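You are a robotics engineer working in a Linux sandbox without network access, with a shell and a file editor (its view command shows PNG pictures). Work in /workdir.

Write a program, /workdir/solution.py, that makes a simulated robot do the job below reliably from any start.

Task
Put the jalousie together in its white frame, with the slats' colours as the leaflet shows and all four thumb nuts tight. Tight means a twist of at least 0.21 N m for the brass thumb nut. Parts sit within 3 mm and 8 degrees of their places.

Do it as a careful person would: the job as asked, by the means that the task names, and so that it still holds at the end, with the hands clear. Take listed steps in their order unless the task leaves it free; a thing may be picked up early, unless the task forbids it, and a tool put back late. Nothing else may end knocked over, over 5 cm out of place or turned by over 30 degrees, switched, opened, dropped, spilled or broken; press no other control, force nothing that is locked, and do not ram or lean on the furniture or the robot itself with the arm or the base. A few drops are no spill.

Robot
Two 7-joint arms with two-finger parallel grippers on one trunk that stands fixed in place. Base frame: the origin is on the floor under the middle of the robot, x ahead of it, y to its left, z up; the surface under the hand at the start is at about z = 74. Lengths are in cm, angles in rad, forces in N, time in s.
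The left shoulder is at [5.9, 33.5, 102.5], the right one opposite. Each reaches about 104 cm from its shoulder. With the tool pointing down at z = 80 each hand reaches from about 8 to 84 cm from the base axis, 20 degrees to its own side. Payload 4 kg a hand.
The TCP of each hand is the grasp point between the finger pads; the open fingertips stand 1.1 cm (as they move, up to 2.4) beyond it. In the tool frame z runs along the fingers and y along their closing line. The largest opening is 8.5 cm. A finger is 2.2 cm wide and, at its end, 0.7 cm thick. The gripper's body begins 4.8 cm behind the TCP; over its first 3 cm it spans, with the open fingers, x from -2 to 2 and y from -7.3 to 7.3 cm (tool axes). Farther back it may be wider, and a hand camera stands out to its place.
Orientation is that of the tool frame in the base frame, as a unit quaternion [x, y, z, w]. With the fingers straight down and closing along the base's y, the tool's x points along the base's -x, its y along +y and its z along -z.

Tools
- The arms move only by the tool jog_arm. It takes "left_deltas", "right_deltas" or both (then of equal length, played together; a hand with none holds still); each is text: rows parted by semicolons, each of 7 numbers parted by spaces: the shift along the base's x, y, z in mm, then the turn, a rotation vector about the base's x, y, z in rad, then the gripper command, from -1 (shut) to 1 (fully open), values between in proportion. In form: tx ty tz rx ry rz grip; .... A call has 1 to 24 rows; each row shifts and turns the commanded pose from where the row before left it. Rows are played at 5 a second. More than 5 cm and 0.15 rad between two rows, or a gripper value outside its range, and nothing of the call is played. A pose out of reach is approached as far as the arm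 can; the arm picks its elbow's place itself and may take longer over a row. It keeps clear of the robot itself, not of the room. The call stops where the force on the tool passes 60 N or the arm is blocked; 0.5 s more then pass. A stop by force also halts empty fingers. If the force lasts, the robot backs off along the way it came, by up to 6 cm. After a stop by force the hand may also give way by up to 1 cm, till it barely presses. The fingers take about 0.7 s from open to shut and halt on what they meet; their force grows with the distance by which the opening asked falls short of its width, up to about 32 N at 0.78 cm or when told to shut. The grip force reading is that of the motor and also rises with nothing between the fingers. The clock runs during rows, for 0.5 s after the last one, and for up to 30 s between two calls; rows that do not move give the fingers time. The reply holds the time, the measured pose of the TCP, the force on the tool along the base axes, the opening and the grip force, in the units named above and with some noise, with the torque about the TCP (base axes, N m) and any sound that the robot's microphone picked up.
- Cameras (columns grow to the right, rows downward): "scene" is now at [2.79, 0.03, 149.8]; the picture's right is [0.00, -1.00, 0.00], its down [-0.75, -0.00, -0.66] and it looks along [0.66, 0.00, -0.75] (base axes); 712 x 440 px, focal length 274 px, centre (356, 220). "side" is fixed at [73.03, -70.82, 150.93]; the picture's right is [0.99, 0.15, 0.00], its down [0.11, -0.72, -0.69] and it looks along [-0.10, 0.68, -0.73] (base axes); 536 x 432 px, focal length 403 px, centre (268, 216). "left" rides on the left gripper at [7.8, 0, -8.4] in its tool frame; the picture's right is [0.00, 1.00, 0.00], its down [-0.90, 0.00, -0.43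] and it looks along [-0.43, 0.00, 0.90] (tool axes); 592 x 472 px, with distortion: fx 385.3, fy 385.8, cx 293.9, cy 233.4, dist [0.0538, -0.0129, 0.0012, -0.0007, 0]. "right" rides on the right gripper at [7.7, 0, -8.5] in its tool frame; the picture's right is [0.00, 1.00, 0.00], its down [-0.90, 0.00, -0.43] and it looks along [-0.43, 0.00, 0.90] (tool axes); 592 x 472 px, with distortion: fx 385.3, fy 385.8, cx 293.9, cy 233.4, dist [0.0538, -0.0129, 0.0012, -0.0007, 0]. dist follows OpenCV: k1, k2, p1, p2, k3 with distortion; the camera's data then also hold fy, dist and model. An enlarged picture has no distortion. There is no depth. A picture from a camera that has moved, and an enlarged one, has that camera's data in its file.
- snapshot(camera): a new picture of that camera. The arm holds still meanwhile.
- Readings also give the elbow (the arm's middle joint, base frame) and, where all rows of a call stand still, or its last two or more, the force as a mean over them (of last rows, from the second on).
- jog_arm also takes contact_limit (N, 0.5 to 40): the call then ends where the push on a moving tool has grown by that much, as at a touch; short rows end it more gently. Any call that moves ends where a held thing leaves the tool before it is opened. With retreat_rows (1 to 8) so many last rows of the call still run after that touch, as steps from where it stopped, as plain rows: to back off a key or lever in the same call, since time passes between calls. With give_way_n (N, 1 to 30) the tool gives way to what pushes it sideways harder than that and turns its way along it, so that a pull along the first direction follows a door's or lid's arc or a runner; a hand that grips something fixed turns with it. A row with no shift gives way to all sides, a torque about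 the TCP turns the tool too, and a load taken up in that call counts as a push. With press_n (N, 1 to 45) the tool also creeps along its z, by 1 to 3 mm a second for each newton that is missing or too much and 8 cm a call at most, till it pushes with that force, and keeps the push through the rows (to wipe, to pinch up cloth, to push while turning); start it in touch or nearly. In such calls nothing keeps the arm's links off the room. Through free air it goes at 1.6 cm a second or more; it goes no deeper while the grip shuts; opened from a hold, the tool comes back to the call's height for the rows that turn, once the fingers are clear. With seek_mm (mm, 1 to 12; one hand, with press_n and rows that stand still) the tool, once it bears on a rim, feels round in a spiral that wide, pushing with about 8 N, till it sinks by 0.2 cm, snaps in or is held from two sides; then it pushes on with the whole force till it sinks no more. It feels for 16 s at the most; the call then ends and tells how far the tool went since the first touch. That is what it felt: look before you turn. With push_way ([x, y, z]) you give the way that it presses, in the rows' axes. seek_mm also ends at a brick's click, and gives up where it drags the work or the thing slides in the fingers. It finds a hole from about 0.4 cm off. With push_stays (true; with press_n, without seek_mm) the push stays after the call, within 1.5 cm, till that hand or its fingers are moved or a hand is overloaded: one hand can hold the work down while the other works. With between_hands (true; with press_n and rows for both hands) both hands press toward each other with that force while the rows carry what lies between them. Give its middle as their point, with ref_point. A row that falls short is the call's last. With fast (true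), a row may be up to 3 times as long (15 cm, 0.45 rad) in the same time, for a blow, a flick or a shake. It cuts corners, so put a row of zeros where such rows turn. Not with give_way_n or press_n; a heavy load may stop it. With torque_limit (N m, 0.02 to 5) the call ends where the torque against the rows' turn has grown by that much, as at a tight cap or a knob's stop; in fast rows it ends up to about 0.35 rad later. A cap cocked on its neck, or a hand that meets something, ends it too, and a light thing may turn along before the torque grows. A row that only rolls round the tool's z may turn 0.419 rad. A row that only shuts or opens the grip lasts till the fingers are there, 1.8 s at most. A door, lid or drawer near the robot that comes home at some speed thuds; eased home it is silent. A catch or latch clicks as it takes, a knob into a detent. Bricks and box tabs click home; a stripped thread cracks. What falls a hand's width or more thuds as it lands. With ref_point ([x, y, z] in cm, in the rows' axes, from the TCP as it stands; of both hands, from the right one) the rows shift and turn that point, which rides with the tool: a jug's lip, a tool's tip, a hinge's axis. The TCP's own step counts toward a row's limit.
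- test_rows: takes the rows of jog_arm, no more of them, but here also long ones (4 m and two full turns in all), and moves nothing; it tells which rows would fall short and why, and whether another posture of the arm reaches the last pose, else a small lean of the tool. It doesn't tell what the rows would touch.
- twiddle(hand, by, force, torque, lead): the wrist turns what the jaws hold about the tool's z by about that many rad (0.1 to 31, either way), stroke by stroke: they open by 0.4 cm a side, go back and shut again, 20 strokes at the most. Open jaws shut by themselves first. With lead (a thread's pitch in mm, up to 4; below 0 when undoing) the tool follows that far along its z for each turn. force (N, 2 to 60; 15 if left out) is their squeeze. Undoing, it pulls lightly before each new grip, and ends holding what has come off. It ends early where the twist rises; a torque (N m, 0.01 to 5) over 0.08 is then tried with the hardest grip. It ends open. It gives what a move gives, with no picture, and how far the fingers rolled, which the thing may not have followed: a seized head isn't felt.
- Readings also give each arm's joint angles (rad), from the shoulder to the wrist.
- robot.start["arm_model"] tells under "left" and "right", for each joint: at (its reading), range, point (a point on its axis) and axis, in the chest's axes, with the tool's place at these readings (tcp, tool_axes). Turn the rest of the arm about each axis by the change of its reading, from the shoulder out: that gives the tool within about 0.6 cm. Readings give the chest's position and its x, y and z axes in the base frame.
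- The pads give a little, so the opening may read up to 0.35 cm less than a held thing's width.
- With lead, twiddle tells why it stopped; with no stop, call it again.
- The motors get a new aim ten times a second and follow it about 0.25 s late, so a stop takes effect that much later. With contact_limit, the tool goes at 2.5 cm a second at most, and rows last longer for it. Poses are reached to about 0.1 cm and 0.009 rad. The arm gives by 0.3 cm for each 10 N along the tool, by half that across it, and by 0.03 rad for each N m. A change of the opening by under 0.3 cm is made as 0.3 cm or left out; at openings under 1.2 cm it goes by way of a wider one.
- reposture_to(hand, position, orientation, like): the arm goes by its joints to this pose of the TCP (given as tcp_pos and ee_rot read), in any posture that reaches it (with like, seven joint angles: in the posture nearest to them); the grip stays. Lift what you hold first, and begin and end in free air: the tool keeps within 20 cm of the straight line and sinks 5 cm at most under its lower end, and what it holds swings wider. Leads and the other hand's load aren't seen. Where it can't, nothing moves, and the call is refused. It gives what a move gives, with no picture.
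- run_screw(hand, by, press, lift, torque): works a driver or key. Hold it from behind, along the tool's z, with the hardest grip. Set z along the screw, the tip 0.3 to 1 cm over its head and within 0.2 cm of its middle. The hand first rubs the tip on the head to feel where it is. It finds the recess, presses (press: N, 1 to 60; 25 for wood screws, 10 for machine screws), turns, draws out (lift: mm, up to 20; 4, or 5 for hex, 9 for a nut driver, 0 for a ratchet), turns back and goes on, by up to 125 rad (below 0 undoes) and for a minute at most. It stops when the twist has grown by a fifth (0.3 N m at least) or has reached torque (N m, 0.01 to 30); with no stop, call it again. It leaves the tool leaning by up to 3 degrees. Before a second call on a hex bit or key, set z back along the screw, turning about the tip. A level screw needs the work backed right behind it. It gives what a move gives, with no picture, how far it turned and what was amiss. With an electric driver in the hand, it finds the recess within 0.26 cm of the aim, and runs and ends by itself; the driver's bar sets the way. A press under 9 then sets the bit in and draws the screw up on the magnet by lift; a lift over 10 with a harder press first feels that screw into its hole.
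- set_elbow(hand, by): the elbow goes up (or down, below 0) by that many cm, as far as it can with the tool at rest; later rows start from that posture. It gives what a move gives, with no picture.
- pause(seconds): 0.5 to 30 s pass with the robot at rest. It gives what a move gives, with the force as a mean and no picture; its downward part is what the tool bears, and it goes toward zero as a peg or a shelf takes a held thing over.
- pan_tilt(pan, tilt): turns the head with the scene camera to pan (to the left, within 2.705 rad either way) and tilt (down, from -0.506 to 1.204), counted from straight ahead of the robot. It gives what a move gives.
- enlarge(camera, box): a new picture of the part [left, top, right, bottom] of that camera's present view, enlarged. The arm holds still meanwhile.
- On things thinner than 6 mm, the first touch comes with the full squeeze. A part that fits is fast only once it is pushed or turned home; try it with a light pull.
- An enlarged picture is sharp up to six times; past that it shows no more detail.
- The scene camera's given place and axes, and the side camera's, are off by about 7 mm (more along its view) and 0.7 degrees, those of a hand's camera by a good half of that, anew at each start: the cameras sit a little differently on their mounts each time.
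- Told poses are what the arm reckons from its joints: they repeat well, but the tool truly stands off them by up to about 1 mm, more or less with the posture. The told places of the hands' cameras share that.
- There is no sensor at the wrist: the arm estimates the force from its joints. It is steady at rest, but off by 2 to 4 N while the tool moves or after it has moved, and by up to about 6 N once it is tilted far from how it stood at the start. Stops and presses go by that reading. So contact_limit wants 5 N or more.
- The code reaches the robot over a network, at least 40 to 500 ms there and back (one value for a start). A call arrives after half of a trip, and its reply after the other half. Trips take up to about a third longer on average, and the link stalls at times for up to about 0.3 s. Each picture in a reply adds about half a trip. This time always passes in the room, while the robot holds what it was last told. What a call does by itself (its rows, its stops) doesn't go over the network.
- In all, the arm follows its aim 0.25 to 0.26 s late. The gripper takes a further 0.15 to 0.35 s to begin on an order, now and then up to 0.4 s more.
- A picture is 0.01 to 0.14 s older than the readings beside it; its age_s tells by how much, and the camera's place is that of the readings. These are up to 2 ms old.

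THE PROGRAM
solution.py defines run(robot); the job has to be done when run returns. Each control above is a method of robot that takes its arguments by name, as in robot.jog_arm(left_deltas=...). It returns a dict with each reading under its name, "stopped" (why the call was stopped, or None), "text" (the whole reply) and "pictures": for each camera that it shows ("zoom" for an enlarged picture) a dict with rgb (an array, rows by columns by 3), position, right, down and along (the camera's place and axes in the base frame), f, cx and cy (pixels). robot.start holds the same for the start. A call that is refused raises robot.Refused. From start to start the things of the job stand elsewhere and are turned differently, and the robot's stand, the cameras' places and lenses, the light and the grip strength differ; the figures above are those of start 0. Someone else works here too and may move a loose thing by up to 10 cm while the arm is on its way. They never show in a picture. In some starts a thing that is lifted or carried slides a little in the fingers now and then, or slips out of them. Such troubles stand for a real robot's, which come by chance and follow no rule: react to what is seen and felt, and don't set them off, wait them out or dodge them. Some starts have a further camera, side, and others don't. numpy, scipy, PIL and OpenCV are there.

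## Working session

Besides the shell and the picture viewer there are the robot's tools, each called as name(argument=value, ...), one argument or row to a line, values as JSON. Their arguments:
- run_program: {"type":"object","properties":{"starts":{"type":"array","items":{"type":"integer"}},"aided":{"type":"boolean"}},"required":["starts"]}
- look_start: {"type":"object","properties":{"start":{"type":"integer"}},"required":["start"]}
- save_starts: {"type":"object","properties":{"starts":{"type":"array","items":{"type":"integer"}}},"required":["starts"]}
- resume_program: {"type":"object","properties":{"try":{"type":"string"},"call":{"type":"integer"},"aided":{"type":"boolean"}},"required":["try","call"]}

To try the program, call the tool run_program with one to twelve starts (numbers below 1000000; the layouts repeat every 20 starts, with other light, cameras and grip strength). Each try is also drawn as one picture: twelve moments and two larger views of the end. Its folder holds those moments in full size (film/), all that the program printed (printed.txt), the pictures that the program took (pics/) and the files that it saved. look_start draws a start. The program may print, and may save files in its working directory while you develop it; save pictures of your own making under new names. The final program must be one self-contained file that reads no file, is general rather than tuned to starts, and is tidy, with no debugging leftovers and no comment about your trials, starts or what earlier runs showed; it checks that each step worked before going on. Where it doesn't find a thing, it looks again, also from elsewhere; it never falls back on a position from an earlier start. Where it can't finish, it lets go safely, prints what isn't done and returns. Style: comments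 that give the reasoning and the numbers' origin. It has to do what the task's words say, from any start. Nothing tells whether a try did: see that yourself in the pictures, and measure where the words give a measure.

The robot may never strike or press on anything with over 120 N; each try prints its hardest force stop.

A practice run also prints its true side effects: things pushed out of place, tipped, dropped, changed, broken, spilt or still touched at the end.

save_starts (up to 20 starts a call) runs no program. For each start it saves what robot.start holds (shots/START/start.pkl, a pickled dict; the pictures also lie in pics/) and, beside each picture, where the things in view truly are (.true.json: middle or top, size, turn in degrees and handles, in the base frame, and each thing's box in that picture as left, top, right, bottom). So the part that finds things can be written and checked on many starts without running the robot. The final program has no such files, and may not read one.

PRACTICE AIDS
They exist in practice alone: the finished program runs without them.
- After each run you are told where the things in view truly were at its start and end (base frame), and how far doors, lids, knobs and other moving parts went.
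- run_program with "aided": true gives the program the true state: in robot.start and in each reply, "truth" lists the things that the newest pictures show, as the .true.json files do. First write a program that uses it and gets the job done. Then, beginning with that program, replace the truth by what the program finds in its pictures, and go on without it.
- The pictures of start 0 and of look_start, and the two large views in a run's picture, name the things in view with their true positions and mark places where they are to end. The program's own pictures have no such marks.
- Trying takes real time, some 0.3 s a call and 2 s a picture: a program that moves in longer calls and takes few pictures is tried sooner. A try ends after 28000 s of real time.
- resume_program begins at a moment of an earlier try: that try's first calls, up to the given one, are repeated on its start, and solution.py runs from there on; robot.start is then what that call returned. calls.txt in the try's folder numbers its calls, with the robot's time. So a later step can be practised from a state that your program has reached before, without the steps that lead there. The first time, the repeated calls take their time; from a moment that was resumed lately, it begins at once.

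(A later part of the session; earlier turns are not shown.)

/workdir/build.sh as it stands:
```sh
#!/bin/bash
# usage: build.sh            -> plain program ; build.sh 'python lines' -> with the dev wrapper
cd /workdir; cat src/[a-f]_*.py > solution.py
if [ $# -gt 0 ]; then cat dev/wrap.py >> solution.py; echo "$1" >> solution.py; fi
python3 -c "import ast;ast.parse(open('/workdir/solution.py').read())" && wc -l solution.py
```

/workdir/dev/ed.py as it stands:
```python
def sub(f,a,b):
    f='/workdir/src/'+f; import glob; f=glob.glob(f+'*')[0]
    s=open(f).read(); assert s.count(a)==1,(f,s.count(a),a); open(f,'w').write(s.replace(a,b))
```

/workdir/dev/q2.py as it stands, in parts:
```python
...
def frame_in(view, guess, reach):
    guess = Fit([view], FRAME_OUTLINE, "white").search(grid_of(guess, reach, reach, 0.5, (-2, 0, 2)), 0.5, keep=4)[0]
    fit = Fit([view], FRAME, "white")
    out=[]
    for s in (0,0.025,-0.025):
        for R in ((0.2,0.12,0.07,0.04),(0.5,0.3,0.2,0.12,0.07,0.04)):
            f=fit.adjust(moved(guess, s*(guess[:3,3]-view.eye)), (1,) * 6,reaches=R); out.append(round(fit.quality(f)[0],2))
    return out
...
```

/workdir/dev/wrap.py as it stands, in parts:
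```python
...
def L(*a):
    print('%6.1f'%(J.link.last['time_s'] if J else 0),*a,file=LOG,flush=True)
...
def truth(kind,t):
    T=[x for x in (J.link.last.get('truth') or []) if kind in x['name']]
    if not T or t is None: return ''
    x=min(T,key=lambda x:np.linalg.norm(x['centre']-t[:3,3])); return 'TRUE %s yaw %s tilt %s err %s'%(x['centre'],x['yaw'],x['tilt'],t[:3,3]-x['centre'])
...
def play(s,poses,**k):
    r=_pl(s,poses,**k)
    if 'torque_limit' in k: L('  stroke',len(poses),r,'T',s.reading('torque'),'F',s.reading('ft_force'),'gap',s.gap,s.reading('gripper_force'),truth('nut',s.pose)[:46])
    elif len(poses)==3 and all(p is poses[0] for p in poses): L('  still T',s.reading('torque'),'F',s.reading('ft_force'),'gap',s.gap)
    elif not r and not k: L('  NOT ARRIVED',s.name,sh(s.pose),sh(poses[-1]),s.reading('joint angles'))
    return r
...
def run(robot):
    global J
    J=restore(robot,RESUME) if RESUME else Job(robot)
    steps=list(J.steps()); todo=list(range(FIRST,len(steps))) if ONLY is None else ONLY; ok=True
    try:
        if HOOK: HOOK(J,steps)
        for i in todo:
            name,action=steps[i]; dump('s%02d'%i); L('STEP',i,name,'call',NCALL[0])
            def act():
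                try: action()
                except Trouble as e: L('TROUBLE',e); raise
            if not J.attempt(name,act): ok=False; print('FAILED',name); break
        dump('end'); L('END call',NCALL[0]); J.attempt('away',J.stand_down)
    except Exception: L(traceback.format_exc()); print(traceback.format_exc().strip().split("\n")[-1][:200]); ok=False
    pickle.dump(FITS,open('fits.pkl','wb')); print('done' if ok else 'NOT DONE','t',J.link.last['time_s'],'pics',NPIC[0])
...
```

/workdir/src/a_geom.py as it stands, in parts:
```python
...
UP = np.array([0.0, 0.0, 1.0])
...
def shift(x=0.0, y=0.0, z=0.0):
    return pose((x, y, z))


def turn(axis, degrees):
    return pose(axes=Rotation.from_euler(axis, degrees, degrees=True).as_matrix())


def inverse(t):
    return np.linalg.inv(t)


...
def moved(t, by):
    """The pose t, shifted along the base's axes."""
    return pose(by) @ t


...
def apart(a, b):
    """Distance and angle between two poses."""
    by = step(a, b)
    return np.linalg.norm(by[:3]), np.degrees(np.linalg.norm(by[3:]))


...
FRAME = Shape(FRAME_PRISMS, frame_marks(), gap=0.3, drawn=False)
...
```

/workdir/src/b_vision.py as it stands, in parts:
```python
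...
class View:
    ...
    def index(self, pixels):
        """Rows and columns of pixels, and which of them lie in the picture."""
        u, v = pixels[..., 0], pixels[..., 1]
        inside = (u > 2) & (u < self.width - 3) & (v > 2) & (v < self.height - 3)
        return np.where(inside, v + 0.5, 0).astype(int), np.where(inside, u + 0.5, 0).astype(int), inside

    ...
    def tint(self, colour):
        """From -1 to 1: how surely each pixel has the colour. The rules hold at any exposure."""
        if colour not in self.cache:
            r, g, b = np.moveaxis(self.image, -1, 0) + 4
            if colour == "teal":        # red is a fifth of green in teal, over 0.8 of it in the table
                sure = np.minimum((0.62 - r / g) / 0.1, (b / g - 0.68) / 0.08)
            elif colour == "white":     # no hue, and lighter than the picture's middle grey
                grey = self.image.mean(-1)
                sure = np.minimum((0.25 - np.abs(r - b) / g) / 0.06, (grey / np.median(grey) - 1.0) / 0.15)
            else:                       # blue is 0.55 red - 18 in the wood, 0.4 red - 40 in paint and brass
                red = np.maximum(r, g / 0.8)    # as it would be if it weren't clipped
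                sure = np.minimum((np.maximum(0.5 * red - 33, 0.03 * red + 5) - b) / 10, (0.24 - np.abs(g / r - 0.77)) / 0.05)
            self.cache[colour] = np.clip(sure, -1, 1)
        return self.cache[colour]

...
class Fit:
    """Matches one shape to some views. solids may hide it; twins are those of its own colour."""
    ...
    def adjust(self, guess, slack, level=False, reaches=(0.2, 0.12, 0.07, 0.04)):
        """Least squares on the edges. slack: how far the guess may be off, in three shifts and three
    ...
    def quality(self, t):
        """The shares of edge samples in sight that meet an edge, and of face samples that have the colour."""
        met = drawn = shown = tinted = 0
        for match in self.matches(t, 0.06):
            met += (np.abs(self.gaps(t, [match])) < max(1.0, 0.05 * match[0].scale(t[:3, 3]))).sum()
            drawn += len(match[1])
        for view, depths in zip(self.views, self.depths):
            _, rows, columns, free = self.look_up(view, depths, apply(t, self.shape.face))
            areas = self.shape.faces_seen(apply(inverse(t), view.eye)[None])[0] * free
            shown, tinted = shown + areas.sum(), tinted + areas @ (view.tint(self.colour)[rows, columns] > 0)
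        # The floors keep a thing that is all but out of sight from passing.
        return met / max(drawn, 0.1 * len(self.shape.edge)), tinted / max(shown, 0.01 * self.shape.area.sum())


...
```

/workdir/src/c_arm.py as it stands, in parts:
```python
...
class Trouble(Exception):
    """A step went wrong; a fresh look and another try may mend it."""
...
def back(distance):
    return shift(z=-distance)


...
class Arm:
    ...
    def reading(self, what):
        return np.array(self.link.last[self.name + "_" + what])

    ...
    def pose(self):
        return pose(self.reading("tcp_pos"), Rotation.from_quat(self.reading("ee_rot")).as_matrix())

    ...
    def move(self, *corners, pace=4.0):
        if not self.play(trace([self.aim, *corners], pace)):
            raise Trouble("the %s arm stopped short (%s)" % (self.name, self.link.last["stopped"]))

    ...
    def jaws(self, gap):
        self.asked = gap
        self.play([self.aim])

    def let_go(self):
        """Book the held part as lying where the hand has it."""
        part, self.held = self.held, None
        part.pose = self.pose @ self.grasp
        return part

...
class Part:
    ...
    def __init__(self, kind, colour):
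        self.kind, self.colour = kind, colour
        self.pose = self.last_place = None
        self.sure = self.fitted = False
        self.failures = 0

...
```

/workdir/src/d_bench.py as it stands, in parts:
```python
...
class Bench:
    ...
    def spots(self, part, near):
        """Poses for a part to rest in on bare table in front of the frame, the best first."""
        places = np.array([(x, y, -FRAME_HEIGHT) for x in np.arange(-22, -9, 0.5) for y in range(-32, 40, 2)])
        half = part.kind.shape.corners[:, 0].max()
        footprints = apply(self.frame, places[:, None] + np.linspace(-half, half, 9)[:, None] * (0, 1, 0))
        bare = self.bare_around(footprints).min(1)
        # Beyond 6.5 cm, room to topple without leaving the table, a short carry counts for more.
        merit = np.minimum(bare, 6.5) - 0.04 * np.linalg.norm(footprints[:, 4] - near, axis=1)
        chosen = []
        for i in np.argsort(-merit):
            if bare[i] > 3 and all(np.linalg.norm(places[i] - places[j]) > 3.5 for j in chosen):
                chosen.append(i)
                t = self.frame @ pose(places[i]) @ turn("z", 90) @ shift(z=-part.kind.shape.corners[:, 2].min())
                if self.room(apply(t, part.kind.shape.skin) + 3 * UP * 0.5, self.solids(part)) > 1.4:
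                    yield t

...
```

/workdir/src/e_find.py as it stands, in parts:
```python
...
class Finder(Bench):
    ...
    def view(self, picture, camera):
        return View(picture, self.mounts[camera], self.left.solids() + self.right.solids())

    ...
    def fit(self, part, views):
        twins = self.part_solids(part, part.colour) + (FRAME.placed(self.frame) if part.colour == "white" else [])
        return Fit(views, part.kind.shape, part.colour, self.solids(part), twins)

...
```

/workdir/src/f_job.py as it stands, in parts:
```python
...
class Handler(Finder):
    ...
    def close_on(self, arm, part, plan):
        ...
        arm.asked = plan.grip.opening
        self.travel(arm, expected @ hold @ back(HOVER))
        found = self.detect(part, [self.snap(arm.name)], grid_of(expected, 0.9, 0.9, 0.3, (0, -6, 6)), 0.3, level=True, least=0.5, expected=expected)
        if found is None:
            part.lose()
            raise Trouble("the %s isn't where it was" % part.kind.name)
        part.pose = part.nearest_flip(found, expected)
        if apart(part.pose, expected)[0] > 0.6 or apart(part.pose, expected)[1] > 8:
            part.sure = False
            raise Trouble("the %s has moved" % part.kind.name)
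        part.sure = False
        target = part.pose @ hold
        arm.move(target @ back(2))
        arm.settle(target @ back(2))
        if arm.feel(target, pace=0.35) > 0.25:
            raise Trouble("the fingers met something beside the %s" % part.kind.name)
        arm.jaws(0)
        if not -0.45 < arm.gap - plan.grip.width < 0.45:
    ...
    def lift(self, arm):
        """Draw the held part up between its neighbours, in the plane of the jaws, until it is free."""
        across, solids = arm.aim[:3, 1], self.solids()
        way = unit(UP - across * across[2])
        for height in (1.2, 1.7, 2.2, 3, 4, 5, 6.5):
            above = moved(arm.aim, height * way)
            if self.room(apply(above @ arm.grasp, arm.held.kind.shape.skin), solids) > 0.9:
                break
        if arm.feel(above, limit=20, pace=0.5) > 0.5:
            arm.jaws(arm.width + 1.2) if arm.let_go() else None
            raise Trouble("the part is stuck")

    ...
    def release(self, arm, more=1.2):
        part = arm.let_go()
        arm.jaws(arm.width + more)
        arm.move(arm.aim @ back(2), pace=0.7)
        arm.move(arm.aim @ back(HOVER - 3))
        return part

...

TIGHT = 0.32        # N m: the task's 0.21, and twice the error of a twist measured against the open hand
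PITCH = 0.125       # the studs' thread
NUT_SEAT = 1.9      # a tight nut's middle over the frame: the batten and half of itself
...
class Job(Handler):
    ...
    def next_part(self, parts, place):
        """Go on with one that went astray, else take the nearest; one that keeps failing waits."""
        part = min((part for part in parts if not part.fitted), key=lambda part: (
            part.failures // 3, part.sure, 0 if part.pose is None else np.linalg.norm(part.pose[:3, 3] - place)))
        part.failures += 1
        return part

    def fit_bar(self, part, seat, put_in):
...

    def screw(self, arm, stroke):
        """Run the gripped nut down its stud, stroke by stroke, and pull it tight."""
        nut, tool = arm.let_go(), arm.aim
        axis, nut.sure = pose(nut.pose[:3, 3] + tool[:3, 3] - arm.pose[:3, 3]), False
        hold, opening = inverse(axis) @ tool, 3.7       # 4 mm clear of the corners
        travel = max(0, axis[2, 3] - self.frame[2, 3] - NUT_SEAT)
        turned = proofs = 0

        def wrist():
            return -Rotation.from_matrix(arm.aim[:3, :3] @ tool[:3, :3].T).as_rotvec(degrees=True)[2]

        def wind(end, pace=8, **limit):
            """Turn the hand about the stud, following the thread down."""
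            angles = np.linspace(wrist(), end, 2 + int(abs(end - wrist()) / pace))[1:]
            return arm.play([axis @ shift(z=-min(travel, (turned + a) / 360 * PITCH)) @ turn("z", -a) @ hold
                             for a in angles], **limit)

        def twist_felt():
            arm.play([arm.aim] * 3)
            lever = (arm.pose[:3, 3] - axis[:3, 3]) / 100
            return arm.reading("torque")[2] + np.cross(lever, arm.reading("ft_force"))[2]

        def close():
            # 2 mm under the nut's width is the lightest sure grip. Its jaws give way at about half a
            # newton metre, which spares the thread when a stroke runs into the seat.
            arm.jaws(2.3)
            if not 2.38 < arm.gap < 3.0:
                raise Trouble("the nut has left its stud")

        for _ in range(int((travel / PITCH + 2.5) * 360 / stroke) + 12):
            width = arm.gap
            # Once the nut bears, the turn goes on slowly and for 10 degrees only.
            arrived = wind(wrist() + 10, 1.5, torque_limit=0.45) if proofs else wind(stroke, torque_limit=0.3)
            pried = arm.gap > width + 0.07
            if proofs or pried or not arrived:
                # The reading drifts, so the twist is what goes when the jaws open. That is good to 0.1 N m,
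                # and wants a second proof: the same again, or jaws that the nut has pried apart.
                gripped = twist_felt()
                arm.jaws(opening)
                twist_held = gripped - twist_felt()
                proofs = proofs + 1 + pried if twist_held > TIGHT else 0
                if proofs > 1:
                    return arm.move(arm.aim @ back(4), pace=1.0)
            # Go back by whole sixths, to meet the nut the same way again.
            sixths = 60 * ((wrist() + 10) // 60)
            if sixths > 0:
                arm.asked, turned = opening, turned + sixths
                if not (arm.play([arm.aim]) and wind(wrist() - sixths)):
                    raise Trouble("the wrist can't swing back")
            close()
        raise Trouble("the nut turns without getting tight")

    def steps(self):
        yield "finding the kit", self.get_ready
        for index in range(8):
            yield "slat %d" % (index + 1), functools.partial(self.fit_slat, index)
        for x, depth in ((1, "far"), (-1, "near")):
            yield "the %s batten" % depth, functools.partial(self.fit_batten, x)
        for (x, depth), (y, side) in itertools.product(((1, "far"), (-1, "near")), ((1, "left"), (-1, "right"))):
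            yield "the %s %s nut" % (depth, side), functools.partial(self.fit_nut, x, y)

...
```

View /workdir/view/a.png

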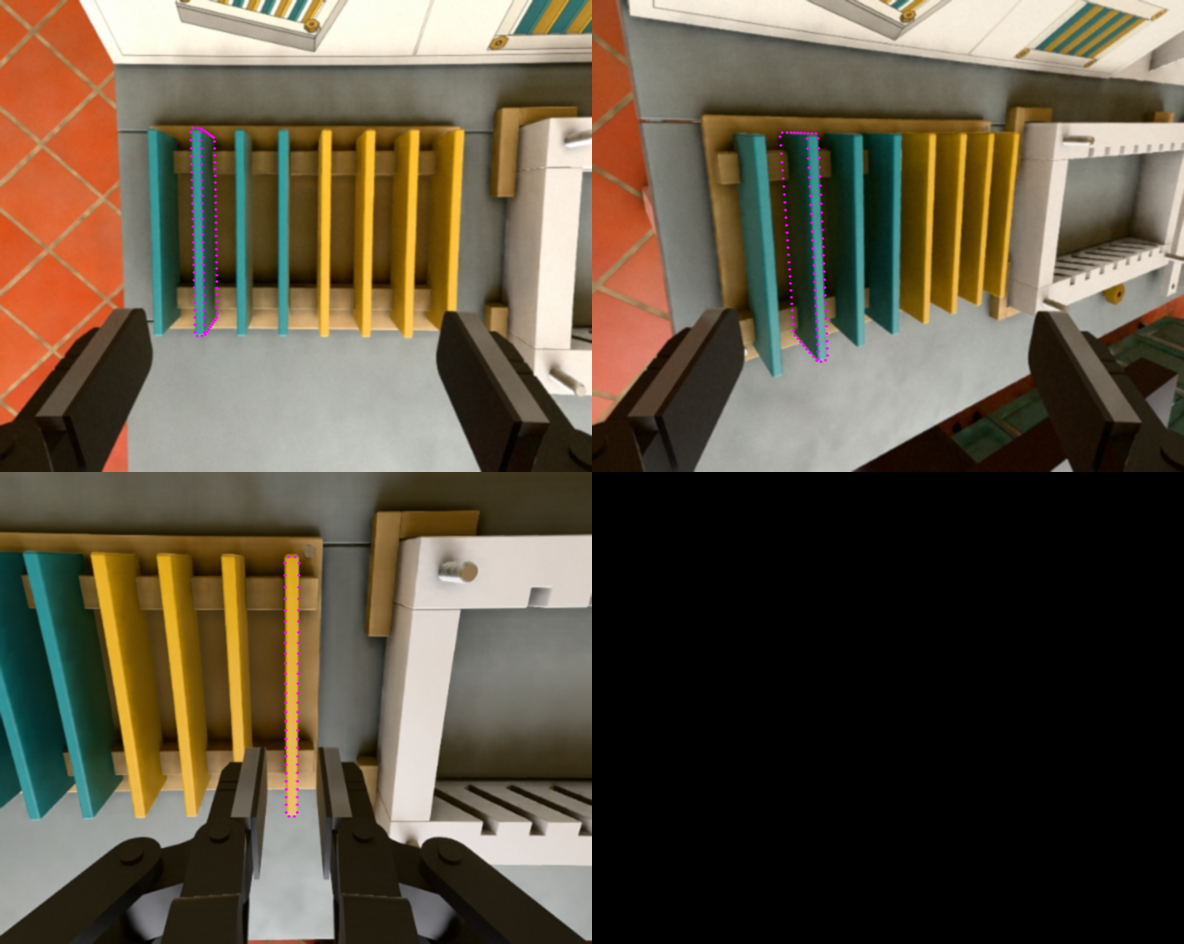

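```bash
cd /workdir && cat > dev/p1.py <<'E'
exec(open('/workdir/dev/ed.py').read())
sub('b_','''            if colour == "teal":        # red is a fifth of green in teal, over 0.8 of it in the table
                sure = np.minimum((0.62 - r / g) / 0.1, (b / g - 0.68) / 0.08)''','''            if colour == "teal":        # red is 0.2 to 0.7 of green in teal, over 0.8 of it in the table
                sure = np.minimum((0.68 - r / g) / 0.12, (b / g - 0.66) / 0.14)''')
sub('b_','''        """The shares of edge samples in sight that meet an edge, and of face samples that have the colour."""''',
'''        """The shares of edge samples in sight that meet an edge, and of face samples that may have the
        colour. Shade and gloss blur a colour, so only a clearly wrong one counts against it."""''')
sub('b_','(view.tint(self.colour)[rows, columns] > 0)','(view.tint(self.colour)[rows, columns] > -0.9)')
sub('e_','''        fit = Fit([view], FRAME, "white")
        found = fit.adjust(guess, (1,) * 6)
        return found if min(fit.quality(found)) > 0.65 else None''','''        fit = Fit([view], FRAME, "white")
        # A camera is off most along its view, and the row of slots has false fits near the true one.
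        found = max((fit.adjust(moved(guess, share * (guess[:3, 3] - view.eye)), (1,) * 6, reaches=(0.5, 0.3, 0.2, 0.12, 0.07, 0.04))
                     for share in (0, -0.025, 0.025)), key=fit.quality)
        return found if min(fit.quality(found)) > 0.72 else None''')
s=open('/workdir/src/f_job.py').read()
a=s.index('    def screw(self, arm, stroke):'); b=s.index('    def steps(self):')
s=s[:a]+'''    def screw(self, arm, stroke):
        """Run the gripped nut down its stud, stroke by stroke, and pull it tight.

        A nut that bears pries the jaws apart. Asked to shut 2 mm under its width, they yield at about
        0.25 N m, which spares the thread; at their full force they yield at about 0.5 N m.
        """
        nut, tool = arm.let_go(), arm.aim
        axis, nut.sure = pose(nut.pose[:3, 3] + tool[:3, 3] - arm.pose[:3, 3]), False
        hold, travel = inverse(axis) @ tool, max(0, axis[2, 3] - self.frame[2, 3] - NUT_SEAT)
        light, opening = NUT_WIDTH - 0.22, NUT_WIDTH + 1.2      # open, they are 4 mm clear of the corners
        turned, twists = 0, []

        def wrist():
            return -Rotation.from_matrix(arm.aim[:3, :3] @ tool[:3, :3].T).as_rotvec(degrees=True)[2]

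        def wind(by):
            """Turn the hand about the stud, following the thread down."""
            angles = wrist() + np.linspace(0, by, 2 + int(abs(by) / 8))[1:]
            if not arm.play([axis @ shift(z=-min(travel, (turned + a) / 360 * PITCH)) @ turn("z", -a) @ hold
                             for a in angles]):
                raise Trouble("the wrist can't turn the nut")

        def regrip(back_by, squeeze):
            arm.jaws(opening)
            wind(-back_by)
            arm.jaws(squeeze)
            if not NUT_WIDTH - 0.15 < arm.gap < 3.0:
                raise Trouble("the nut has left its stud")

        def twist_felt():
            arm.play([arm.aim] * 3)
            lever = (arm.pose[:3, 3] - axis[:3, 3]) / 100
            return arm.reading("torque")[2] + np.cross(lever, arm.reading("ft_force"))[2]

        def pull_tight():
            # The gap tells how far the jaws have run ahead of the nut: 30 degrees at its widest.
            regrip(np.interp(arm.gap, (NUT_WIDTH, 2.88), (5, 32)), 0)
            least = arm.gap
            for _ in range(8):
                wind(2.5)
                least = min(least, arm.gap)
                if arm.gap > least + 0.09:
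                    # The reading drifts, so the twist is what goes when the jaws open. One such
                    # measure is good to 0.12 N m.
                    gripped = twist_felt()
                    arm.jaws(opening)
                    twists.append(gripped - twist_felt())
                    return np.mean(twists[-3:]) > TIGHT + 0.12 / np.sqrt(len(twists[-3:]))
            return False

        arm.jaws(light)
        for _ in range(int((travel / PITCH + 2.5) * 12) + 12):
            wind(30)        # a whole sixth of a turn on, pried jaws would have shut again unnoticed
            if arm.gap > NUT_WIDTH + 0.08:
                if pull_tight():
                    return arm.move(arm.aim @ back(4), pace=1.0)
                regrip(10 + 60 * (wrist() // 60), light)
            if wrist() > stroke - 20:
                sixths = 60 * ((wrist() + 20) // 60)    # these bring the jaws round to meet the nut as before
                turned += sixths
                regrip(sixths, light)
        raise Trouble("the nut turns without getting tight")

'''+s[b:]
open('/workdir/src/f_job.py','w').write(s)
sub('f_','''TIGHT = 0.32        # N m: the task's 0.21, and twice the error of a twist measured against the open hand
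''','''TIGHT = 0.21        # N m, as the task asks
NUT_WIDTH = 2.52    # the jaws' gap when they lie square on a nut
''')
sub('f_','''        part = min((part for part in parts if not part.fitted), key=lambda part: (
            part.failures // 3, part.sure, 0 if part.pose is None else np.linalg.norm(part.pose[:3, 3] - place)))
        part.failures += 1
        return part
''','''        return min((part for part in parts if not part.fitted), key=lambda part: (
            part.blocked, part.sure, 0 if part.pose is None else np.linalg.norm(part.pose[:3, 3] - place)))
''')
sub('f_','''else take the nearest; one that keeps failing waits."""''','''else take the nearest; one that is hemmed in waits."""''')
sub('f_','''                part.sure = False
                raise Trouble("the %s lies where no grip fits" % part.kind.name)''','''                part.sure, part.blocked = False, part.blocked + 1
                raise Trouble("the %s lies where no grip fits" % part.kind.name)''')
sub('c_','self.failures = 0','self.blocked = 0        # how often no grip fitted it')
sub('f_','''            arm.jaws(arm.width + 1.2) if arm.let_go() else None
            raise Trouble("the part is stuck")''','''            part = arm.let_go()
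            arm.jaws(arm.width + 1.2)
            raise Trouble("the %s is stuck" % part.kind.name)''')
sub('d_','3 * UP * 0.5','1.5 * UP')
E
python3 dev/p1.py && python3 - <<'E'
s=open('/workdir/dev/wrap.py').read()
s=s.replace("""    if 'torque_limit' in k: L('  stroke',len(poses),r,'T',s.reading('torque'),'F',s.reading('ft_force'),'gap',s.gap,s.reading('gripper_force'),truth('nut',s.pose)[:46])
    elif""","""    if sys._getframe(1).f_code.co_name=='wind':
        if s.asked<3 and (s.gap>2.57 or s.asked==0 or not r or np.abs(s.reading('ft_force')).max()>9): L('  stroke',len(poses),r,'T',s.reading('torque'),'F',s.reading('ft_force'),'gap',s.gap,s.reading('gripper_force'),truth('nut',s.pose)[:46])
    elif""")
open('/workdir/dev/wrap.py','w').write(s)
E
./build.sh 'pass'
```

```text
1791 solution.py
```

```bash
cd /workdir && sed -i "s/ok=False; print('FAILED',name); break/ok=False; print('FAILED',name)/" dev/wrap.py && ./build.sh 'ONLY=[0,9,10,11,12,13,14]'; nproc; free -g | head -2
```

```text
1791 solution.py
2
               total        used        free      shared  buff/cache   available
Mem:               3           0           3           0           0           3
```

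run_program(
  starts=[0,10,14,6,19,12],
  aided=true,
)

```text
start 0: the program ran to its end; ended at 2028 s after 1061 calls; force stops 0; side effects: none; picture: runs/016_start0/film.png
truly, at the start (base frame, cm): jalousie slat middle [75.5, 37.7, 76.8], turned -90.0 degrees; jalousie slat middle [75.5, 26.9, 76.8], turned -90.0 degrees; jalousie slat middle [75.5, 35.0, 76.8], turned -90.0 degrees; jalousie slat middle [75.5, 24.1, 76.8], turned -90.0 degrees; jalousie slat middle [75.5, 32.2, 76.8], turned -90.0 degrees; jalousie slat middle [75.5, 21.4, 76.8], turned -90.0 degrees; jalousie slat middle [75.5, 29.6, 76.8], turned -90.0 degrees; jalousie slat middle [75.5, 18.8, 76.8], turned -90.0 degrees; cover batten middle [72.2, -22.0, 76.3], turned 0.0 degrees; cover batten middle [72.2, -27.8, 76.3], turned 0.0 degrees; brass thumb nut middle [58.8, 4.9, 74.9], turned 52.0 degrees; brass thumb nut middle [67.0, -39.7, 75.2], turned 26.0 degrees; brass thumb nut middle [72.5, -41.4, 74.9], turned -28.0 degrees; brass thumb nut middle [74.7, -32.9, 75.7], turned 105.0 degrees; jalousie frame middle [74.0, -0.5, 77.3], turned -90.0 degrees; peg cap middle [63.0, -47.7, 75.8], turned -90.0 degrees
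truly, at the end (base frame, cm): jalousie slat middle [75.5, 37.7, 76.8], turned -90.0 degrees; jalousie slat middle [75.5, 26.9, 76.8], turned -90.0 degrees; jalousie slat middle [75.5, 35.0, 76.8], turned -90.0 degrees; jalousie slat middle [75.5, 24.1, 76.8], turned -90.0 degrees; jalousie slat middle [75.5, 32.2, 76.8], turned -90.0 degrees; jalousie slat middle [75.5, 21.4, 76.8], turned -90.0 degrees; jalousie slat middle [75.5, 29.6, 76.8], turned -90.0 degrees; jalousie slat middle [75.5, 18.8, 76.8], turned -90.0 degrees; cover batten middle [81.5, -0.5, 78.8], turned -90.0 degrees; cover batten middle [66.6, -0.3, 78.8], turned 89.0 degrees; brass thumb nut middle [81.5, 11.9, 80.2], turned 107.0 degrees; brass thumb nut middle [66.7, 12.0, 80.2], turned 145.0 degrees; brass thumb nut middle [66.5, -12.8, 80.2], turned 60.0 degrees; brass thumb nut middle [81.3, -12.9, 80.2], turned 79.0 degrees; trigger stick middle [63.0, -62.3, 80.7], turned -90.0 degrees; lever rest middle [63.0, -57.2, 78.3], turned -90.0 degrees
the near right nut: the wrist can't turn the nut
done t 2026.9 pics 66

start 10: the program ran to its end; ended at 1745 s after 1089 calls; force stops 0; side effects: none; picture: runs/016_start10/film.png
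truly, at the start (base frame, cm): jalousie slat middle [65.5, 27.6, 76.8], turned -90.0 degrees; jalousie slat middle [65.5, 16.8, 76.8], turned -90.0 degrees; jalousie slat middle [65.5, 24.9, 76.8], turned -90.0 degrees; jalousie slat middle [65.5, 14.1, 76.8], turned -90.0 degrees; jalousie slat middle [65.5, 22.2, 76.8], turned -90.0 degrees; jalousie slat middle [65.5, 11.4, 76.8], turned -90.0 degrees; jalousie slat middle [65.5, 19.6, 76.8], turned -90.0 degrees; jalousie slat middle [65.5, 8.7, 76.8], turned -90.0 degrees; cover batten middle [62.2, -32.0, 76.3], turned 0.0 degrees; cover batten middle [62.2, -37.8, 76.3], turned 0.0 degrees; brass thumb nut middle [46.9, -42.9, 74.9], turned 38.0 degrees; brass thumb nut middle [50.4, -41.7, 75.3], turned -102.0 degrees; brass thumb nut middle [70.9, -51.8, 74.9], turned -146.0 degrees; brass thumb nut middle [48.2, -52.7, 74.9], turned -101.0 degrees; jalousie frame middle [64.0, -10.5, 77.3], turned -90.0 degrees
truly, at the end (base frame, cm): jalousie slat middle [65.5, 27.6, 76.8], turned -90.0 degrees; jalousie slat middle [65.5, 16.8, 76.8], turned -90.0 degrees; jalousie slat middle [65.5, 24.9, 76.8], turned -90.0 degrees; jalousie slat middle [65.5, 14.1, 76.8], turned -90.0 degrees; jalousie slat middle [65.5, 22.2, 76.8], turned -90.0 degrees; jalousie slat middle [65.5, 11.4, 76.8], turned -90.0 degrees; jalousie slat middle [65.5, 19.6, 76.8], turned -90.0 degrees; jalousie slat middle [65.5, 8.7, 76.8], turned -90.0 degrees; cover batten middle [71.4, -10.6, 78.8], turned 90.0 degrees; cover batten middle [56.6, -10.6, 78.8], turned 90.0 degrees; brass thumb nut middle [56.7, 1.9, 80.2], turned 140.0 degrees; brass thumb nut middle [71.5, 1.8, 80.2], turned 33.0 degrees; brass thumb nut middle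 [71.4, -23.0, 80.2], turned 157.0 degrees; brass thumb nut middle [56.6, -22.9, 80.2], turned -10.0 degrees; trigger stick middle [53.0, -72.3, 80.7], turned -90.0 degrees; lever rest middle [53.0, -67.2, 78.3], turned -90.0 degrees
solution.py:1703: UserWarning: Gimbal lock detected. Setting third angle to zero since it is not possible to uniquely determine all angles.
  t0=time.process_time(); r=old(self,*a,**k); fn(self,r,time.process_time()-t0,*a,**k); return r
the far right nut: the nut isn't where it was
the far right nut: the nut isn't where it was
the far right nut: the nut isn't where it was
done t 1745.0 pics 87

start 14: the program ran to its end; ended at 1623 s after 975 calls; force stops 0; side effects: none; picture: runs/016_start14/film.png
truly, at the start (base frame, cm): jalousie slat middle [60.5, 27.6, 76.8], turned -90.0 degrees; jalousie slat middle [60.5, 16.8, 76.8], turned -90.0 degrees; jalousie slat middle [60.5, 24.9, 76.8], turned -90.0 degrees; jalousie slat middle [60.5, 14.1, 76.8], turned -90.0 degrees; jalousie slat middle [60.5, 22.2, 76.8], turned -90.0 degrees; jalousie slat middle [60.5, 11.4, 76.8], turned -90.0 degrees; jalousie slat middle [60.5, 19.6, 76.8], turned -90.0 degrees; jalousie slat middle [60.5, 8.7, 76.8], turned -90.0 degrees; cover batten middle [57.2, -32.0, 76.3], turned 0.0 degrees; cover batten middle [57.2, -37.8, 76.3], turned 0.0 degrees; brass thumb nut middle [56.5, -50.0, 74.9], turned -133.0 degrees; brass thumb nut middle [48.0, -49.7, 75.2], turned -37.0 degrees; brass thumb nut middle [44.0, -27.5, 74.9], turned -93.0 degrees; brass thumb nut middle [51.5, -42.5, 75.7], turned 89.0 degrees; jalousie frame middle [59.0, -10.5, 77.3], turned -90.0 degrees; jalousie leaflet middle [81.9, 10.7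, 87.3], turned -90.0 degrees
truly, at the end (base frame, cm): jalousie slat middle [60.5, 27.6, 76.8], turned -90.0 degrees; jalousie slat middle [60.5, 16.8, 76.8], turned -90.0 degrees; jalousie slat middle [60.5, 24.9, 76.8], turned -90.0 degrees; jalousie slat middle [60.5, 14.1, 76.8], turned -90.0 degrees; jalousie slat middle [60.5, 22.2, 76.8], turned -90.0 degrees; jalousie slat middle [60.5, 11.4, 76.8], turned -90.0 degrees; jalousie slat middle [60.5, 19.6, 76.8], turned -90.0 degrees; jalousie slat middle [60.5, 8.7, 76.8], turned -90.0 degrees; cover batten middle [66.4, -10.6, 78.8], turned 90.0 degrees; cover batten middle [51.6, -10.4, 78.8], turned 90.0 degrees; brass thumb nut middle [51.5, -22.9, 80.2], turned 1.0 degrees; brass thumb nut middle [51.7, 1.9, 80.2], turned -16.0 degrees; brass thumb nut middle [66.5, 1.8, 80.2], turned -87.0 degrees; brass thumb nut middle [66.3, -23.0, 80.2], turned 33.0 degrees; trigger stick middle [48.0, -72.3, 80.7], turned -90.0 degrees; lever rest middle [48.0, -67.2, 78.3], turned -90.0 degrees
done t 1622.9 pics 62

start 6: the program ran to its end; ended at 2144 s after 1086 calls; force stops 0; side effects: none; picture: runs/016_start6/film.png
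truly, at the start (base frame, cm): jalousie slat middle [70.5, 32.6, 76.8], turned -90.0 degrees; jalousie slat middle [70.5, 21.8, 76.8], turned -90.0 degrees; jalousie slat middle [70.5, 29.9, 76.8], turned -90.0 degrees; jalousie slat middle [70.5, 19.1, 76.8], turned -90.0 degrees; jalousie slat middle [70.5, 27.2, 76.8], turned -90.0 degrees; jalousie slat middle [70.5, 16.4, 76.8], turned -90.0 degrees; jalousie slat middle [70.5, 24.5, 76.8], turned -90.0 degrees; jalousie slat middle [70.5, 13.7, 76.8], turned -90.0 degrees; cover batten middle [67.2, -27.0, 76.3], turned 0.0 degrees; cover batten middle [67.2, -32.8, 76.3], turned 0.0 degrees; brass thumb nut middle [51.8, -4.7, 74.9], turned -158.0 degrees; brass thumb nut middle [69.9, -22.5, 74.9], turned -76.0 degrees; brass thumb nut middle [62.0, -45.4, 74.9], turned -107.0 degrees; brass thumb nut middle [55.3, -45.1, 74.9], turned 78.0 degrees; jalousie frame middle [69.0, -5.5, 77.3], turned -90.0 degrees
truly, at the end (base frame, cm): jalousie slat middle [70.5, 32.6, 76.8], turned -90.0 degrees; jalousie slat middle [70.5, 21.8, 76.8], turned -90.0 degrees; jalousie slat middle [70.5, 29.9, 76.8], turned -90.0 degrees; jalousie slat middle [70.5, 19.1, 76.8], turned -90.0 degrees; jalousie slat middle [70.5, 27.2, 76.8], turned -90.0 degrees; jalousie slat middle [70.5, 16.4, 76.8], turned -90.0 degrees; jalousie slat middle [70.5, 24.5, 76.8], turned -90.0 degrees; jalousie slat middle [70.5, 13.7, 76.8], turned -90.0 degrees; cover batten middle [76.5, -5.6, 78.8], turned 90.0 degrees; cover batten middle [61.7, -5.6, 78.8], turned 90.0 degrees; brass thumb nut middle [76.5, 6.8, 80.2], turned -74.0 degrees; brass thumb nut middle [76.4, -18.0, 80.2], turned -163.0 degrees; brass thumb nut middle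 [61.7, 6.9, 80.2], turned -120.0 degrees; brass thumb nut middle [61.6, -17.9, 80.2], turned 103.0 degrees; trigger stick middle [58.0, -67.3, 80.7], turned -90.0 degrees; lever rest middle [58.0, -62.2, 78.3], turned -90.0 degrees
the near left nut: the wrist can't turn the nut
the near left nut: the wrist can't turn the nut
done t 2143.0 pics 79

start 19: the program ran to its end; ended at 1387 s after 872 calls; force stops 0; side effects: none; picture: runs/016_start19/film.png
truly, at the start (base frame, cm): jalousie slat middle [55.5, 32.6, 76.8], turned -90.0 degrees; jalousie slat middle [55.5, 21.8, 76.8], turned -90.0 degrees; jalousie slat middle [55.5, 29.9, 76.8], turned -90.0 degrees; jalousie slat middle [55.5, 19.1, 76.8], turned -90.0 degrees; jalousie slat middle [55.5, 27.2, 76.8], turned -90.0 degrees; jalousie slat middle [55.5, 16.4, 76.8], turned -90.0 degrees; jalousie slat middle [55.5, 24.5, 76.8], turned -90.0 degrees; jalousie slat middle [55.5, 13.7, 76.8], turned -90.0 degrees; cover batten middle [52.2, -27.0, 76.3], turned 0.0 degrees; cover batten middle [52.2, -32.8, 76.3], turned 0.0 degrees; brass thumb nut middle [41.4, -13.3, 74.9], turned 68.0 degrees; brass thumb nut middle [38.0, -40.1, 74.9], turned -175.0 degrees; brass thumb nut middle [47.9, -42.8, 75.7], turned 135.0 degrees; brass thumb nut middle [55.8, -37.6, 75.7], turned -37.0 degrees; jalousie frame middle [54.0, -5.5, 77.3], turned -90.0 degrees; jalousie leaflet middle [76.9, 15.7, 87.3], turned -90.0 degrees
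truly, at the end (base frame, cm): jalousie slat middle [55.5, 32.6, 76.8], turned -90.0 degrees; jalousie slat middle [55.5, 21.8, 76.8], turned -90.0 degrees; jalousie slat middle [55.5, 29.9, 76.8], turned -90.0 degrees; jalousie slat middle [55.5, 19.1, 76.8], turned -90.0 degrees; jalousie slat middle [55.5, 27.2, 76.8], turned -90.0 degrees; jalousie slat middle [55.5, 16.4, 76.8], turned -90.0 degrees; jalousie slat middle [55.5, 24.5, 76.8], turned -90.0 degrees; jalousie slat middle [55.5, 13.7, 76.8], turned -90.0 degrees; cover batten middle [61.5, -5.5, 78.8], turned 90.0 degrees; cover batten middle [46.6, -5.4, 78.8], turned 90.0 degrees; brass thumb nut middle [41.4, -13.3, 74.9], turned 68.0 degrees; brass thumb nut middle [38.0, -40.1, 74.9], turned -175.0 degrees; brass thumb nut middle [61.3, -17.9, 80.2], turned 90.0 degrees; brass thumb nut middle [61.5, 6.9, 80.2], turned -90.0 degrees; trigger stick middle [43.0, -67.3, 80.7], turned -90.0 degrees; lever rest middle [43.0, -62.2, 78.3], turned -90.0 degrees
the near left nut: the nut isn't where it was
the near left nut: the nut isn't where it was
the near left nut: the nut isn't where it was
the near left nut: the nut isn't where it was
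the near left nut: the nut isn't where it was
the near left nut: the nut isn't where it was
the near left nut: the nut isn't where it was
the near left nut: the nut isn't where it was
FAILED the near left nut
the near right nut: the nut isn't where it was
the near right nut: the nut isn't where it was
the near right nut: the nut isn't where it was
the near right nut: the nut isn't where it was
the near right nut: the nut isn't where it was
the near right nut: the nut isn't where it was
the near right nut: the nut isn't where it was
the near right nut: the nut isn't where it was
FAILED the near right nut
NOT DONE t 1386.8 pics 154

start 12: the program ran to its end; ended at 1858 s after 1076 calls; force stops 0; side effects: none; picture: runs/016_start12/film.png
truly, at the start (base frame, cm): jalousie slat middle [75.5, 27.6, 76.8], turned -90.0 degrees; jalousie slat middle [75.5, 16.8, 76.8], turned -90.0 degrees; jalousie slat middle [75.5, 24.9, 76.8], turned -90.0 degrees; jalousie slat middle [75.5, 14.1, 76.8], turned -90.0 degrees; jalousie slat middle [75.5, 22.2, 76.8], turned -90.0 degrees; jalousie slat middle [75.5, 11.4, 76.8], turned -90.0 degrees; jalousie slat middle [75.5, 19.5, 76.8], turned -90.0 degrees; jalousie slat middle [75.5, 8.7, 76.8], turned -90.0 degrees; cover batten middle [72.2, -32.0, 76.3], turned 0.0 degrees; cover batten middle [72.2, -37.8, 76.3], turned 0.0 degrees; brass thumb nut middle [57.7, -42.3, 74.9], turned -96.0 degrees; brass thumb nut middle [77.5, -52.3, 74.9], turned -161.0 degrees; brass thumb nut middle [58.7, -47.8, 74.9], turned -12.0 degrees; brass thumb nut middle [68.7, -51.0, 74.9], turned -99.0 degrees; jalousie frame middle [74.0, -10.5, 77.3], turned -90.0 degrees
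truly, at the end (base frame, cm): jalousie slat middle [75.5, 27.6, 76.8], turned -90.0 degrees; jalousie slat middle [75.5, 16.8, 76.8], turned -90.0 degrees; jalousie slat middle [75.5, 24.9, 76.8], turned -90.0 degrees; jalousie slat middle [75.5, 14.1, 76.8], turned -90.0 degrees; jalousie slat middle [75.5, 22.2, 76.8], turned -90.0 degrees; jalousie slat middle [75.5, 11.4, 76.8], turned -90.0 degrees; jalousie slat middle [75.5, 19.5, 76.8], turned -90.0 degrees; jalousie slat middle [75.5, 8.7, 76.8], turned -90.0 degrees; cover batten middle [81.4, -10.5, 78.8], turned 90.0 degrees; cover batten middle [66.7, -10.3, 78.8], turned 90.0 degrees; brass thumb nut middle [81.5, 1.8, 80.2], turned -165.0 degrees; brass thumb nut middle [76.3, -37.1, 75.7], turned 67.0 degrees; brass thumb nut middle [81.3, -23.0, 80.2], turned -46.0 degrees; brass thumb nut middle [66.7, 1.9, 80.2], turned -63.0 degrees; trigger stick middle [63.0, -72.3, 80.7], turned -90.0 degrees; lever rest middle [63.0, -67.2, 78.3], turned -90.0 degrees
the far right nut: a nut slipped out of the right hand
the far right nut: the nut lies where no grip fits
the far right nut: the nut lies where no grip fits
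the near left nut: the nut lies where no grip fits
the near left nut: the nut lies where no grip fits
the near left nut: the nut lies where no grip fits
the near left nut: the nut lies where no grip fits
the near left nut: the nut lies where no grip fits
the near right nut: the nut lies where no grip fits
the near right nut: the nut lies where no grip fits
the near right nut: the nut lies where no grip fits
the near right nut: the nut lies where no grip fits
the near right nut: the nut lies where no grip fits
the near right nut: the nut lies where no grip fits
the near right nut: the nut lies where no grip fits
the near right nut: the nut lies where no grip fits
FAILED the near right nut
NOT DONE t 1857.7 pics 121
```

```bash
cd /workdir; for r in 0 6 10 12 14 19; do echo == $r; grep -E "STEP|TROUBLE|STOP|SOUND|SWING|CANNOT|NOT ARR|Error|seat|END|best_of" runs/016_start$r/log.txt | sed 's/  */ /g; s/TRUE.*//' | cut -c1-170 | head -40; done
```

```text
== 0
 0.0 STEP 0 finding the kit call 0
 109.8 STEP 9 the far batten call 42
 172.6 best_of batten [81.43 -0.44 78.86][ 0.2 -0.1 89.9] (63, [24, 25], [0.68, 1.0]) 0.2s 
 172.6 seat off 0.11
 172.6 STEP 10 the near batten call 65
 235.0 best_of batten [66.57 -0.4 78.8 ][ 0.2 0. 90. ] (81, [31, 32], [0.86, 1.0]) 0.3s 
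 235.0 seat off 0.07
 235.0 STEP 11 the far left nut call 90
 747.9 best_of nut [81.45 11.94 80.17][-0.1 -0.1 16.4] (98, [42], [0.88, 0.97]) 0.1s 
 747.9 STEP 12 the far right nut call 351
 795.5 STOP stopped in row 6 (right hand): the force on the tool changed by as much as was asked; the commanded pose now l
 803.1 STOP stopped in row 7 (right hand): the force on the tool changed by as much as was asked; the commanded pose now l
1186.7 best_of nut [ 81.4 -12.82 80.15][-0.1 -0.1 48.1] (111, [48], [0.94, 0.99]) 0.1s 
1186.7 STEP 13 the near left nut call 581
1631.2 best_of nut [66.64 11.98 80.17][-0.3 -0.1 54.9] (122, [54], [0.88, 0.95]) 0.1s 
1631.2 STEP 14 the near right nut call 817
1675.6 TROUBLE the wrist can't turn the nut
2026.9 best_of nut [ 66.59 -12.79 80.09][-0.3 -0.2 30.3] (136, [66], [0.9, 0.97]) 0.1s 
2026.9 END call 1013
== 6
 0.0 STEP 0 finding the kit call 0
 115.9 STEP 9 the far batten call 42
 177.4 best_of batten [76.27 -5.51 78.92][ 0.2 -0.1 90. ] (61, [24, 25], [0.99, 1.0]) 0.4s 
 177.4 seat off 0.12
 177.4 STEP 10 the near batten call 67
 235.6 best_of batten [61.53 -5.51 78.84][ 0.2 -0. 89.9] (76, [31, 32], [0.99, 1.0]) 0.3s 
 235.6 seat off 0.07
 235.6 STEP 11 the far left nut call 92
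 764.1 best_of nut [76.27 6.88 80.18][-0.1 -0.1 15. ] (91, [42], [0.92, 0.97]) 0.1s 
 764.1 STEP 12 the far right nut call 353
1273.4 best_of nut [ 76.28 -17.89 80.19][-0.3 -0.2 46.6] (104, [51], [0.95, 0.97]) 0.1s 
1273.4 STEP 13 the near left nut call 611
1516.6 TROUBLE the wrist can't turn the nut
1662.4 TROUBLE the wrist can't turn the nut
1667.3 NOT ARRIVED left [61.46 6.6 86.14][179.8 0.3 -18.8] [60.99 6.99 86.05][-179.7 1. -17.9] [ 0.26 0.93 -0.41 1.07 0.35 1.22 -0.32]
1735.7 best_of nut [61.47 6.88 80.17][ 0.1 -0.2 30.3] (126, [70], [0.89, 0.97]) 0.1s 
1735.7 STEP 14 the near right nut call 828
2143.0 best_of nut [ 61.47 -17.91 80.14][-0. -0.3 13.2] (134, [79], [0.96, 0.91]) 0.1s 
2143.0 END call 1027
== 10
 0.0 STEP 0 finding the kit call 0
 87.5 STEP 9 the far batten call 42
 137.0 best_of batten [ 71.51 -10.62 78.74][ 0.2 0. 90.1] (60, [23, 24], [0.99, 1.0]) 0.3s 
 137.0 seat off 0.08
 137.0 STEP 10 the near batten call 66
 180.7 best_of batten [ 56.61 -10.59 78.8 ][ 0.2 -0.1 90. ] (75, [29, 30], [0.93, 1.0]) 0.3s 
 180.7 seat off 0.04
 180.7 STEP 11 the far left nut call 90
 662.6 best_of nut [71.42 1.81 80.19][ 0.2 -0.3 3.3] (91, [39], [0.88, 1.0]) 0.1s 
 662.6 STEP 12 the far right nut call 411
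 683.5 TROUBLE the nut isn't where it was
 725.9 TROUBLE the nut isn't where it was
 755.2 TROUBLE the nut isn't where it was
 805.0 STOP stopped in row 8 (right hand): the force on the tool changed by as much as was asked; the commanded pose now l
 911.2 STOP stopped in row 8 (right hand): the force on the tool changed by as much as was asked; the commanded pose now l
1158.6 best_of nut [ 71.43 -22.98 80.19][-0.2 -0.1 6.7] (132, [69], [0.95, 0.98]) 0.1s 
1158.6 STEP 13 the near left nut call 665
1449.6 best_of nut [56.62 1.85 80.16][-0.4 -0.1 49.8] (143, [78], [0.92, 0.97]) 0.1s 
1449.6 STEP 14 the near right nut call 838
1493.6 STOP stopped in row 7 (right hand): the force on the tool changed by as much as was asked; the commanded pose now l
1745.0 best_of nut [ 56.63 -22.98 80.15][-0.3 -0.3 19.8] (151, [87], [0.93, 0.96]) 0.1s 
1745.0 END call 1011
== 12
 0.0 STEP 0 finding the kit call 0
 101.3 STEP 9 the far batten call 42
 153.1 best_of batten [ 81.45 -10.46 78.86][ 0.1 -0.1 90.2] (59, [23, 24], [0.74, 1.0]) 0.3s 
 153.1 seat off 0.10
 153.1 STEP 10 the near batten call 66
 200.2 best_of batten [ 66.66 -10.48 78.89][ 0.1 0.1 90.5] (73, [29, 30], [0.83, 1.0]) 0.3s 
 200.2 seat off 0.13
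 200.2 STEP 11 the far left nut call 90
 657.5 best_of nut [81.43 1.89 80.17][-0.1 -0.1 45. ] (86, [36], [0.93, 0.95]) 0.1s 
 657.5 STEP 12 the far right nut call 342
 707.9 STOP stopped in row 9 (right hand): the held thing left the tool; the commanded pose is now the measured one
 707.9 TROUBLE a nut slipped out of the right hand
 730.0 TROUBLE the nut lies where no grip fits
 754.4 TROUBLE the nut lies where no grip fits
 807.6 STOP stopped in row 6 (right hand): the force on the tool changed by as much as was asked; the commanded pose now l
 814.6 STOP stopped in row 7 (right hand): the force on the tool changed by as much as was asked; the commanded pose now l
 821.8 STOP stopped in row 8 (right hand): the force on the tool changed by as much as was asked; the commanded pose now l
 827.3 STOP stopped in row 6 (right hand): the force on the tool changed by as much as was asked; the commanded pose now l
 834.2 STOP stopped in row 6 (right hand): the force on the tool changed by as much as was asked; the commanded pose now l
 841.3 STOP stopped in row 7 (right hand): the force on the tool changed by as much as was asked; the commanded pose now l
1230.3 best_of nut [ 81.47 -22.9 80.18][-0.1 -0. 44.2] (121, [60], [0.97, 1.0]) 0.1s 
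1230.3 STEP 13 the near left nut call 664
1241.3 TROUBLE the nut lies where no grip fits
1261.4 TROUBLE the nut lies where no grip fits
1281.6 TROUBLE the nut lies where no grip fits
1301.9 TROUBLE the nut lies where no grip fits
1322.0 TROUBLE the nut lies where no grip fits
1699.5 best_of nut [66.63 1.9 80.17][-0.2 -0.1 27.6] (151, [89], [0.9, 0.98]) 0.1s 
1699.5 STEP 14 the near right nut call 911
1709.6 TROUBLE the nut lies where no grip fits
1728.4 TROUBLE the nut lies where no grip fits
1748.0 TROUBLE the nut lies where no grip fits
1767.0 TROUBLE the nut lies where no grip fits
1786.7 TROUBLE the nut lies where no grip fits
1806.8 TROUBLE the nut lies where no grip fits
1827.0 TROUBLE the nut lies where no grip fits
1847.5 TROUBLE the nut lies where no grip fits
1857.7 END call 983
== 14
 0.0 STEP 0 finding the kit call 0
 94.9 STEP 9 the far batten call 42
 146.5 best_of batten [ 66.48 -10.47 78.78][ 0.2 0.2 90. ] (59, [23, 24], [0.99, 1.0]) 0.2s 
 146.5 seat off 0.06
 146.5 STEP 10 the near batten call 66
 190.4 best_of batten [ 51.61 -10.44 78.91][ 0.1 0.3 90.3] (73, [29, 30], [0.79, 1.0]) 0.3s 
 190.4 seat off 0.14
 190.4 STEP 11 the far left nut call 90
 585.6 best_of nut [66.4 1.96 80.18][-0. -0.2 2.7] (86, [36], [0.86, 1.0]) 0.2s 
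 585.6 STEP 12 the far right nut call 328
 905.2 best_of nut [ 66.43 -22.83 80.17][-0.1 -0.3 3.5] (98, [44], [0.95, 0.95]) 0.1s 
 905.2 STEP 13 the near left nut call 510
 943.5 STOP stopped in row 9 (right hand): the force on the tool changed by as much as was asked; the commanded pose now l
1306.0 best_of nut [51.6 1.94 80.01][ 0. -0.5 14.7] (109, [53], [0.97, 0.98]) 0.1s 
1306.0 STEP 14 the near right nut call 743
1622.9 best_of nut [ 51.62 -22.87 80.02][-0.2 -0.7 31.4] (117, [62], [0.97, 0.99]) 0.1s 
1622.9 END call 927
== 19
 0.0 STEP 0 finding the kit call 0
 91.5 STEP 9 the far batten call 42
 145.4 best_of batten [61.39 -5.39 78.79][ 0.2 -0.1 89.8] (60, [24, 25], [1.0, 1.0]) 0.2s 
 145.4 seat off 0.11
 145.4 STEP 10 the near batten call 67
 191.6 best_of batten [46.46 -5.37 78.81][ 0.1 0. 89.9] (75, [31, 32], [0.76, 1.0]) 0.3s 
 191.6 seat off 0.12
 191.6 STEP 11 the far left nut call 92
 632.9 best_of nut [61.36 6.98 80.1 ][-0. 0.1 -0.6] (89, [40], [0.78, 0.98]) 0.1s 
 632.9 STEP 12 the far right nut call 360
1001.4 best_of nut [ 61.3 -17.81 80.11][ 0. -0.4 0.8] (101, [48], [0.89, 0.95]) 0.1s 
1001.4 STEP 13 the near left nut call 574
1020.9 TROUBLE the nut isn't where it was
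1046.3 TROUBLE the nut isn't where it was
1070.4 TROUBLE the nut isn't where it was
1095.4 TROUBLE the nut isn't where it was
1119.0 TROUBLE the nut isn't where it was
1141.9 TROUBLE the nut isn't where it was
1165.2 TROUBLE the nut isn't where it was
1188.9 TROUBLE the nut isn't where it was
1194.5 STEP 14 the near right nut call 675
1212.9 TROUBLE the nut isn't where it was
1238.3 TROUBLE the nut isn't where it was
1262.0 TROUBLE the nut isn't where it was
1284.3 TROUBLE the nut isn't where it was
1306.6 TROUBLE the nut isn't where it was
1330.6 TROUBLE the nut isn't where it was
1356.0 TROUBLE the nut isn't where it was
1381.3 TROUBLE the nut isn't where it was
1386.8 END call 776
```

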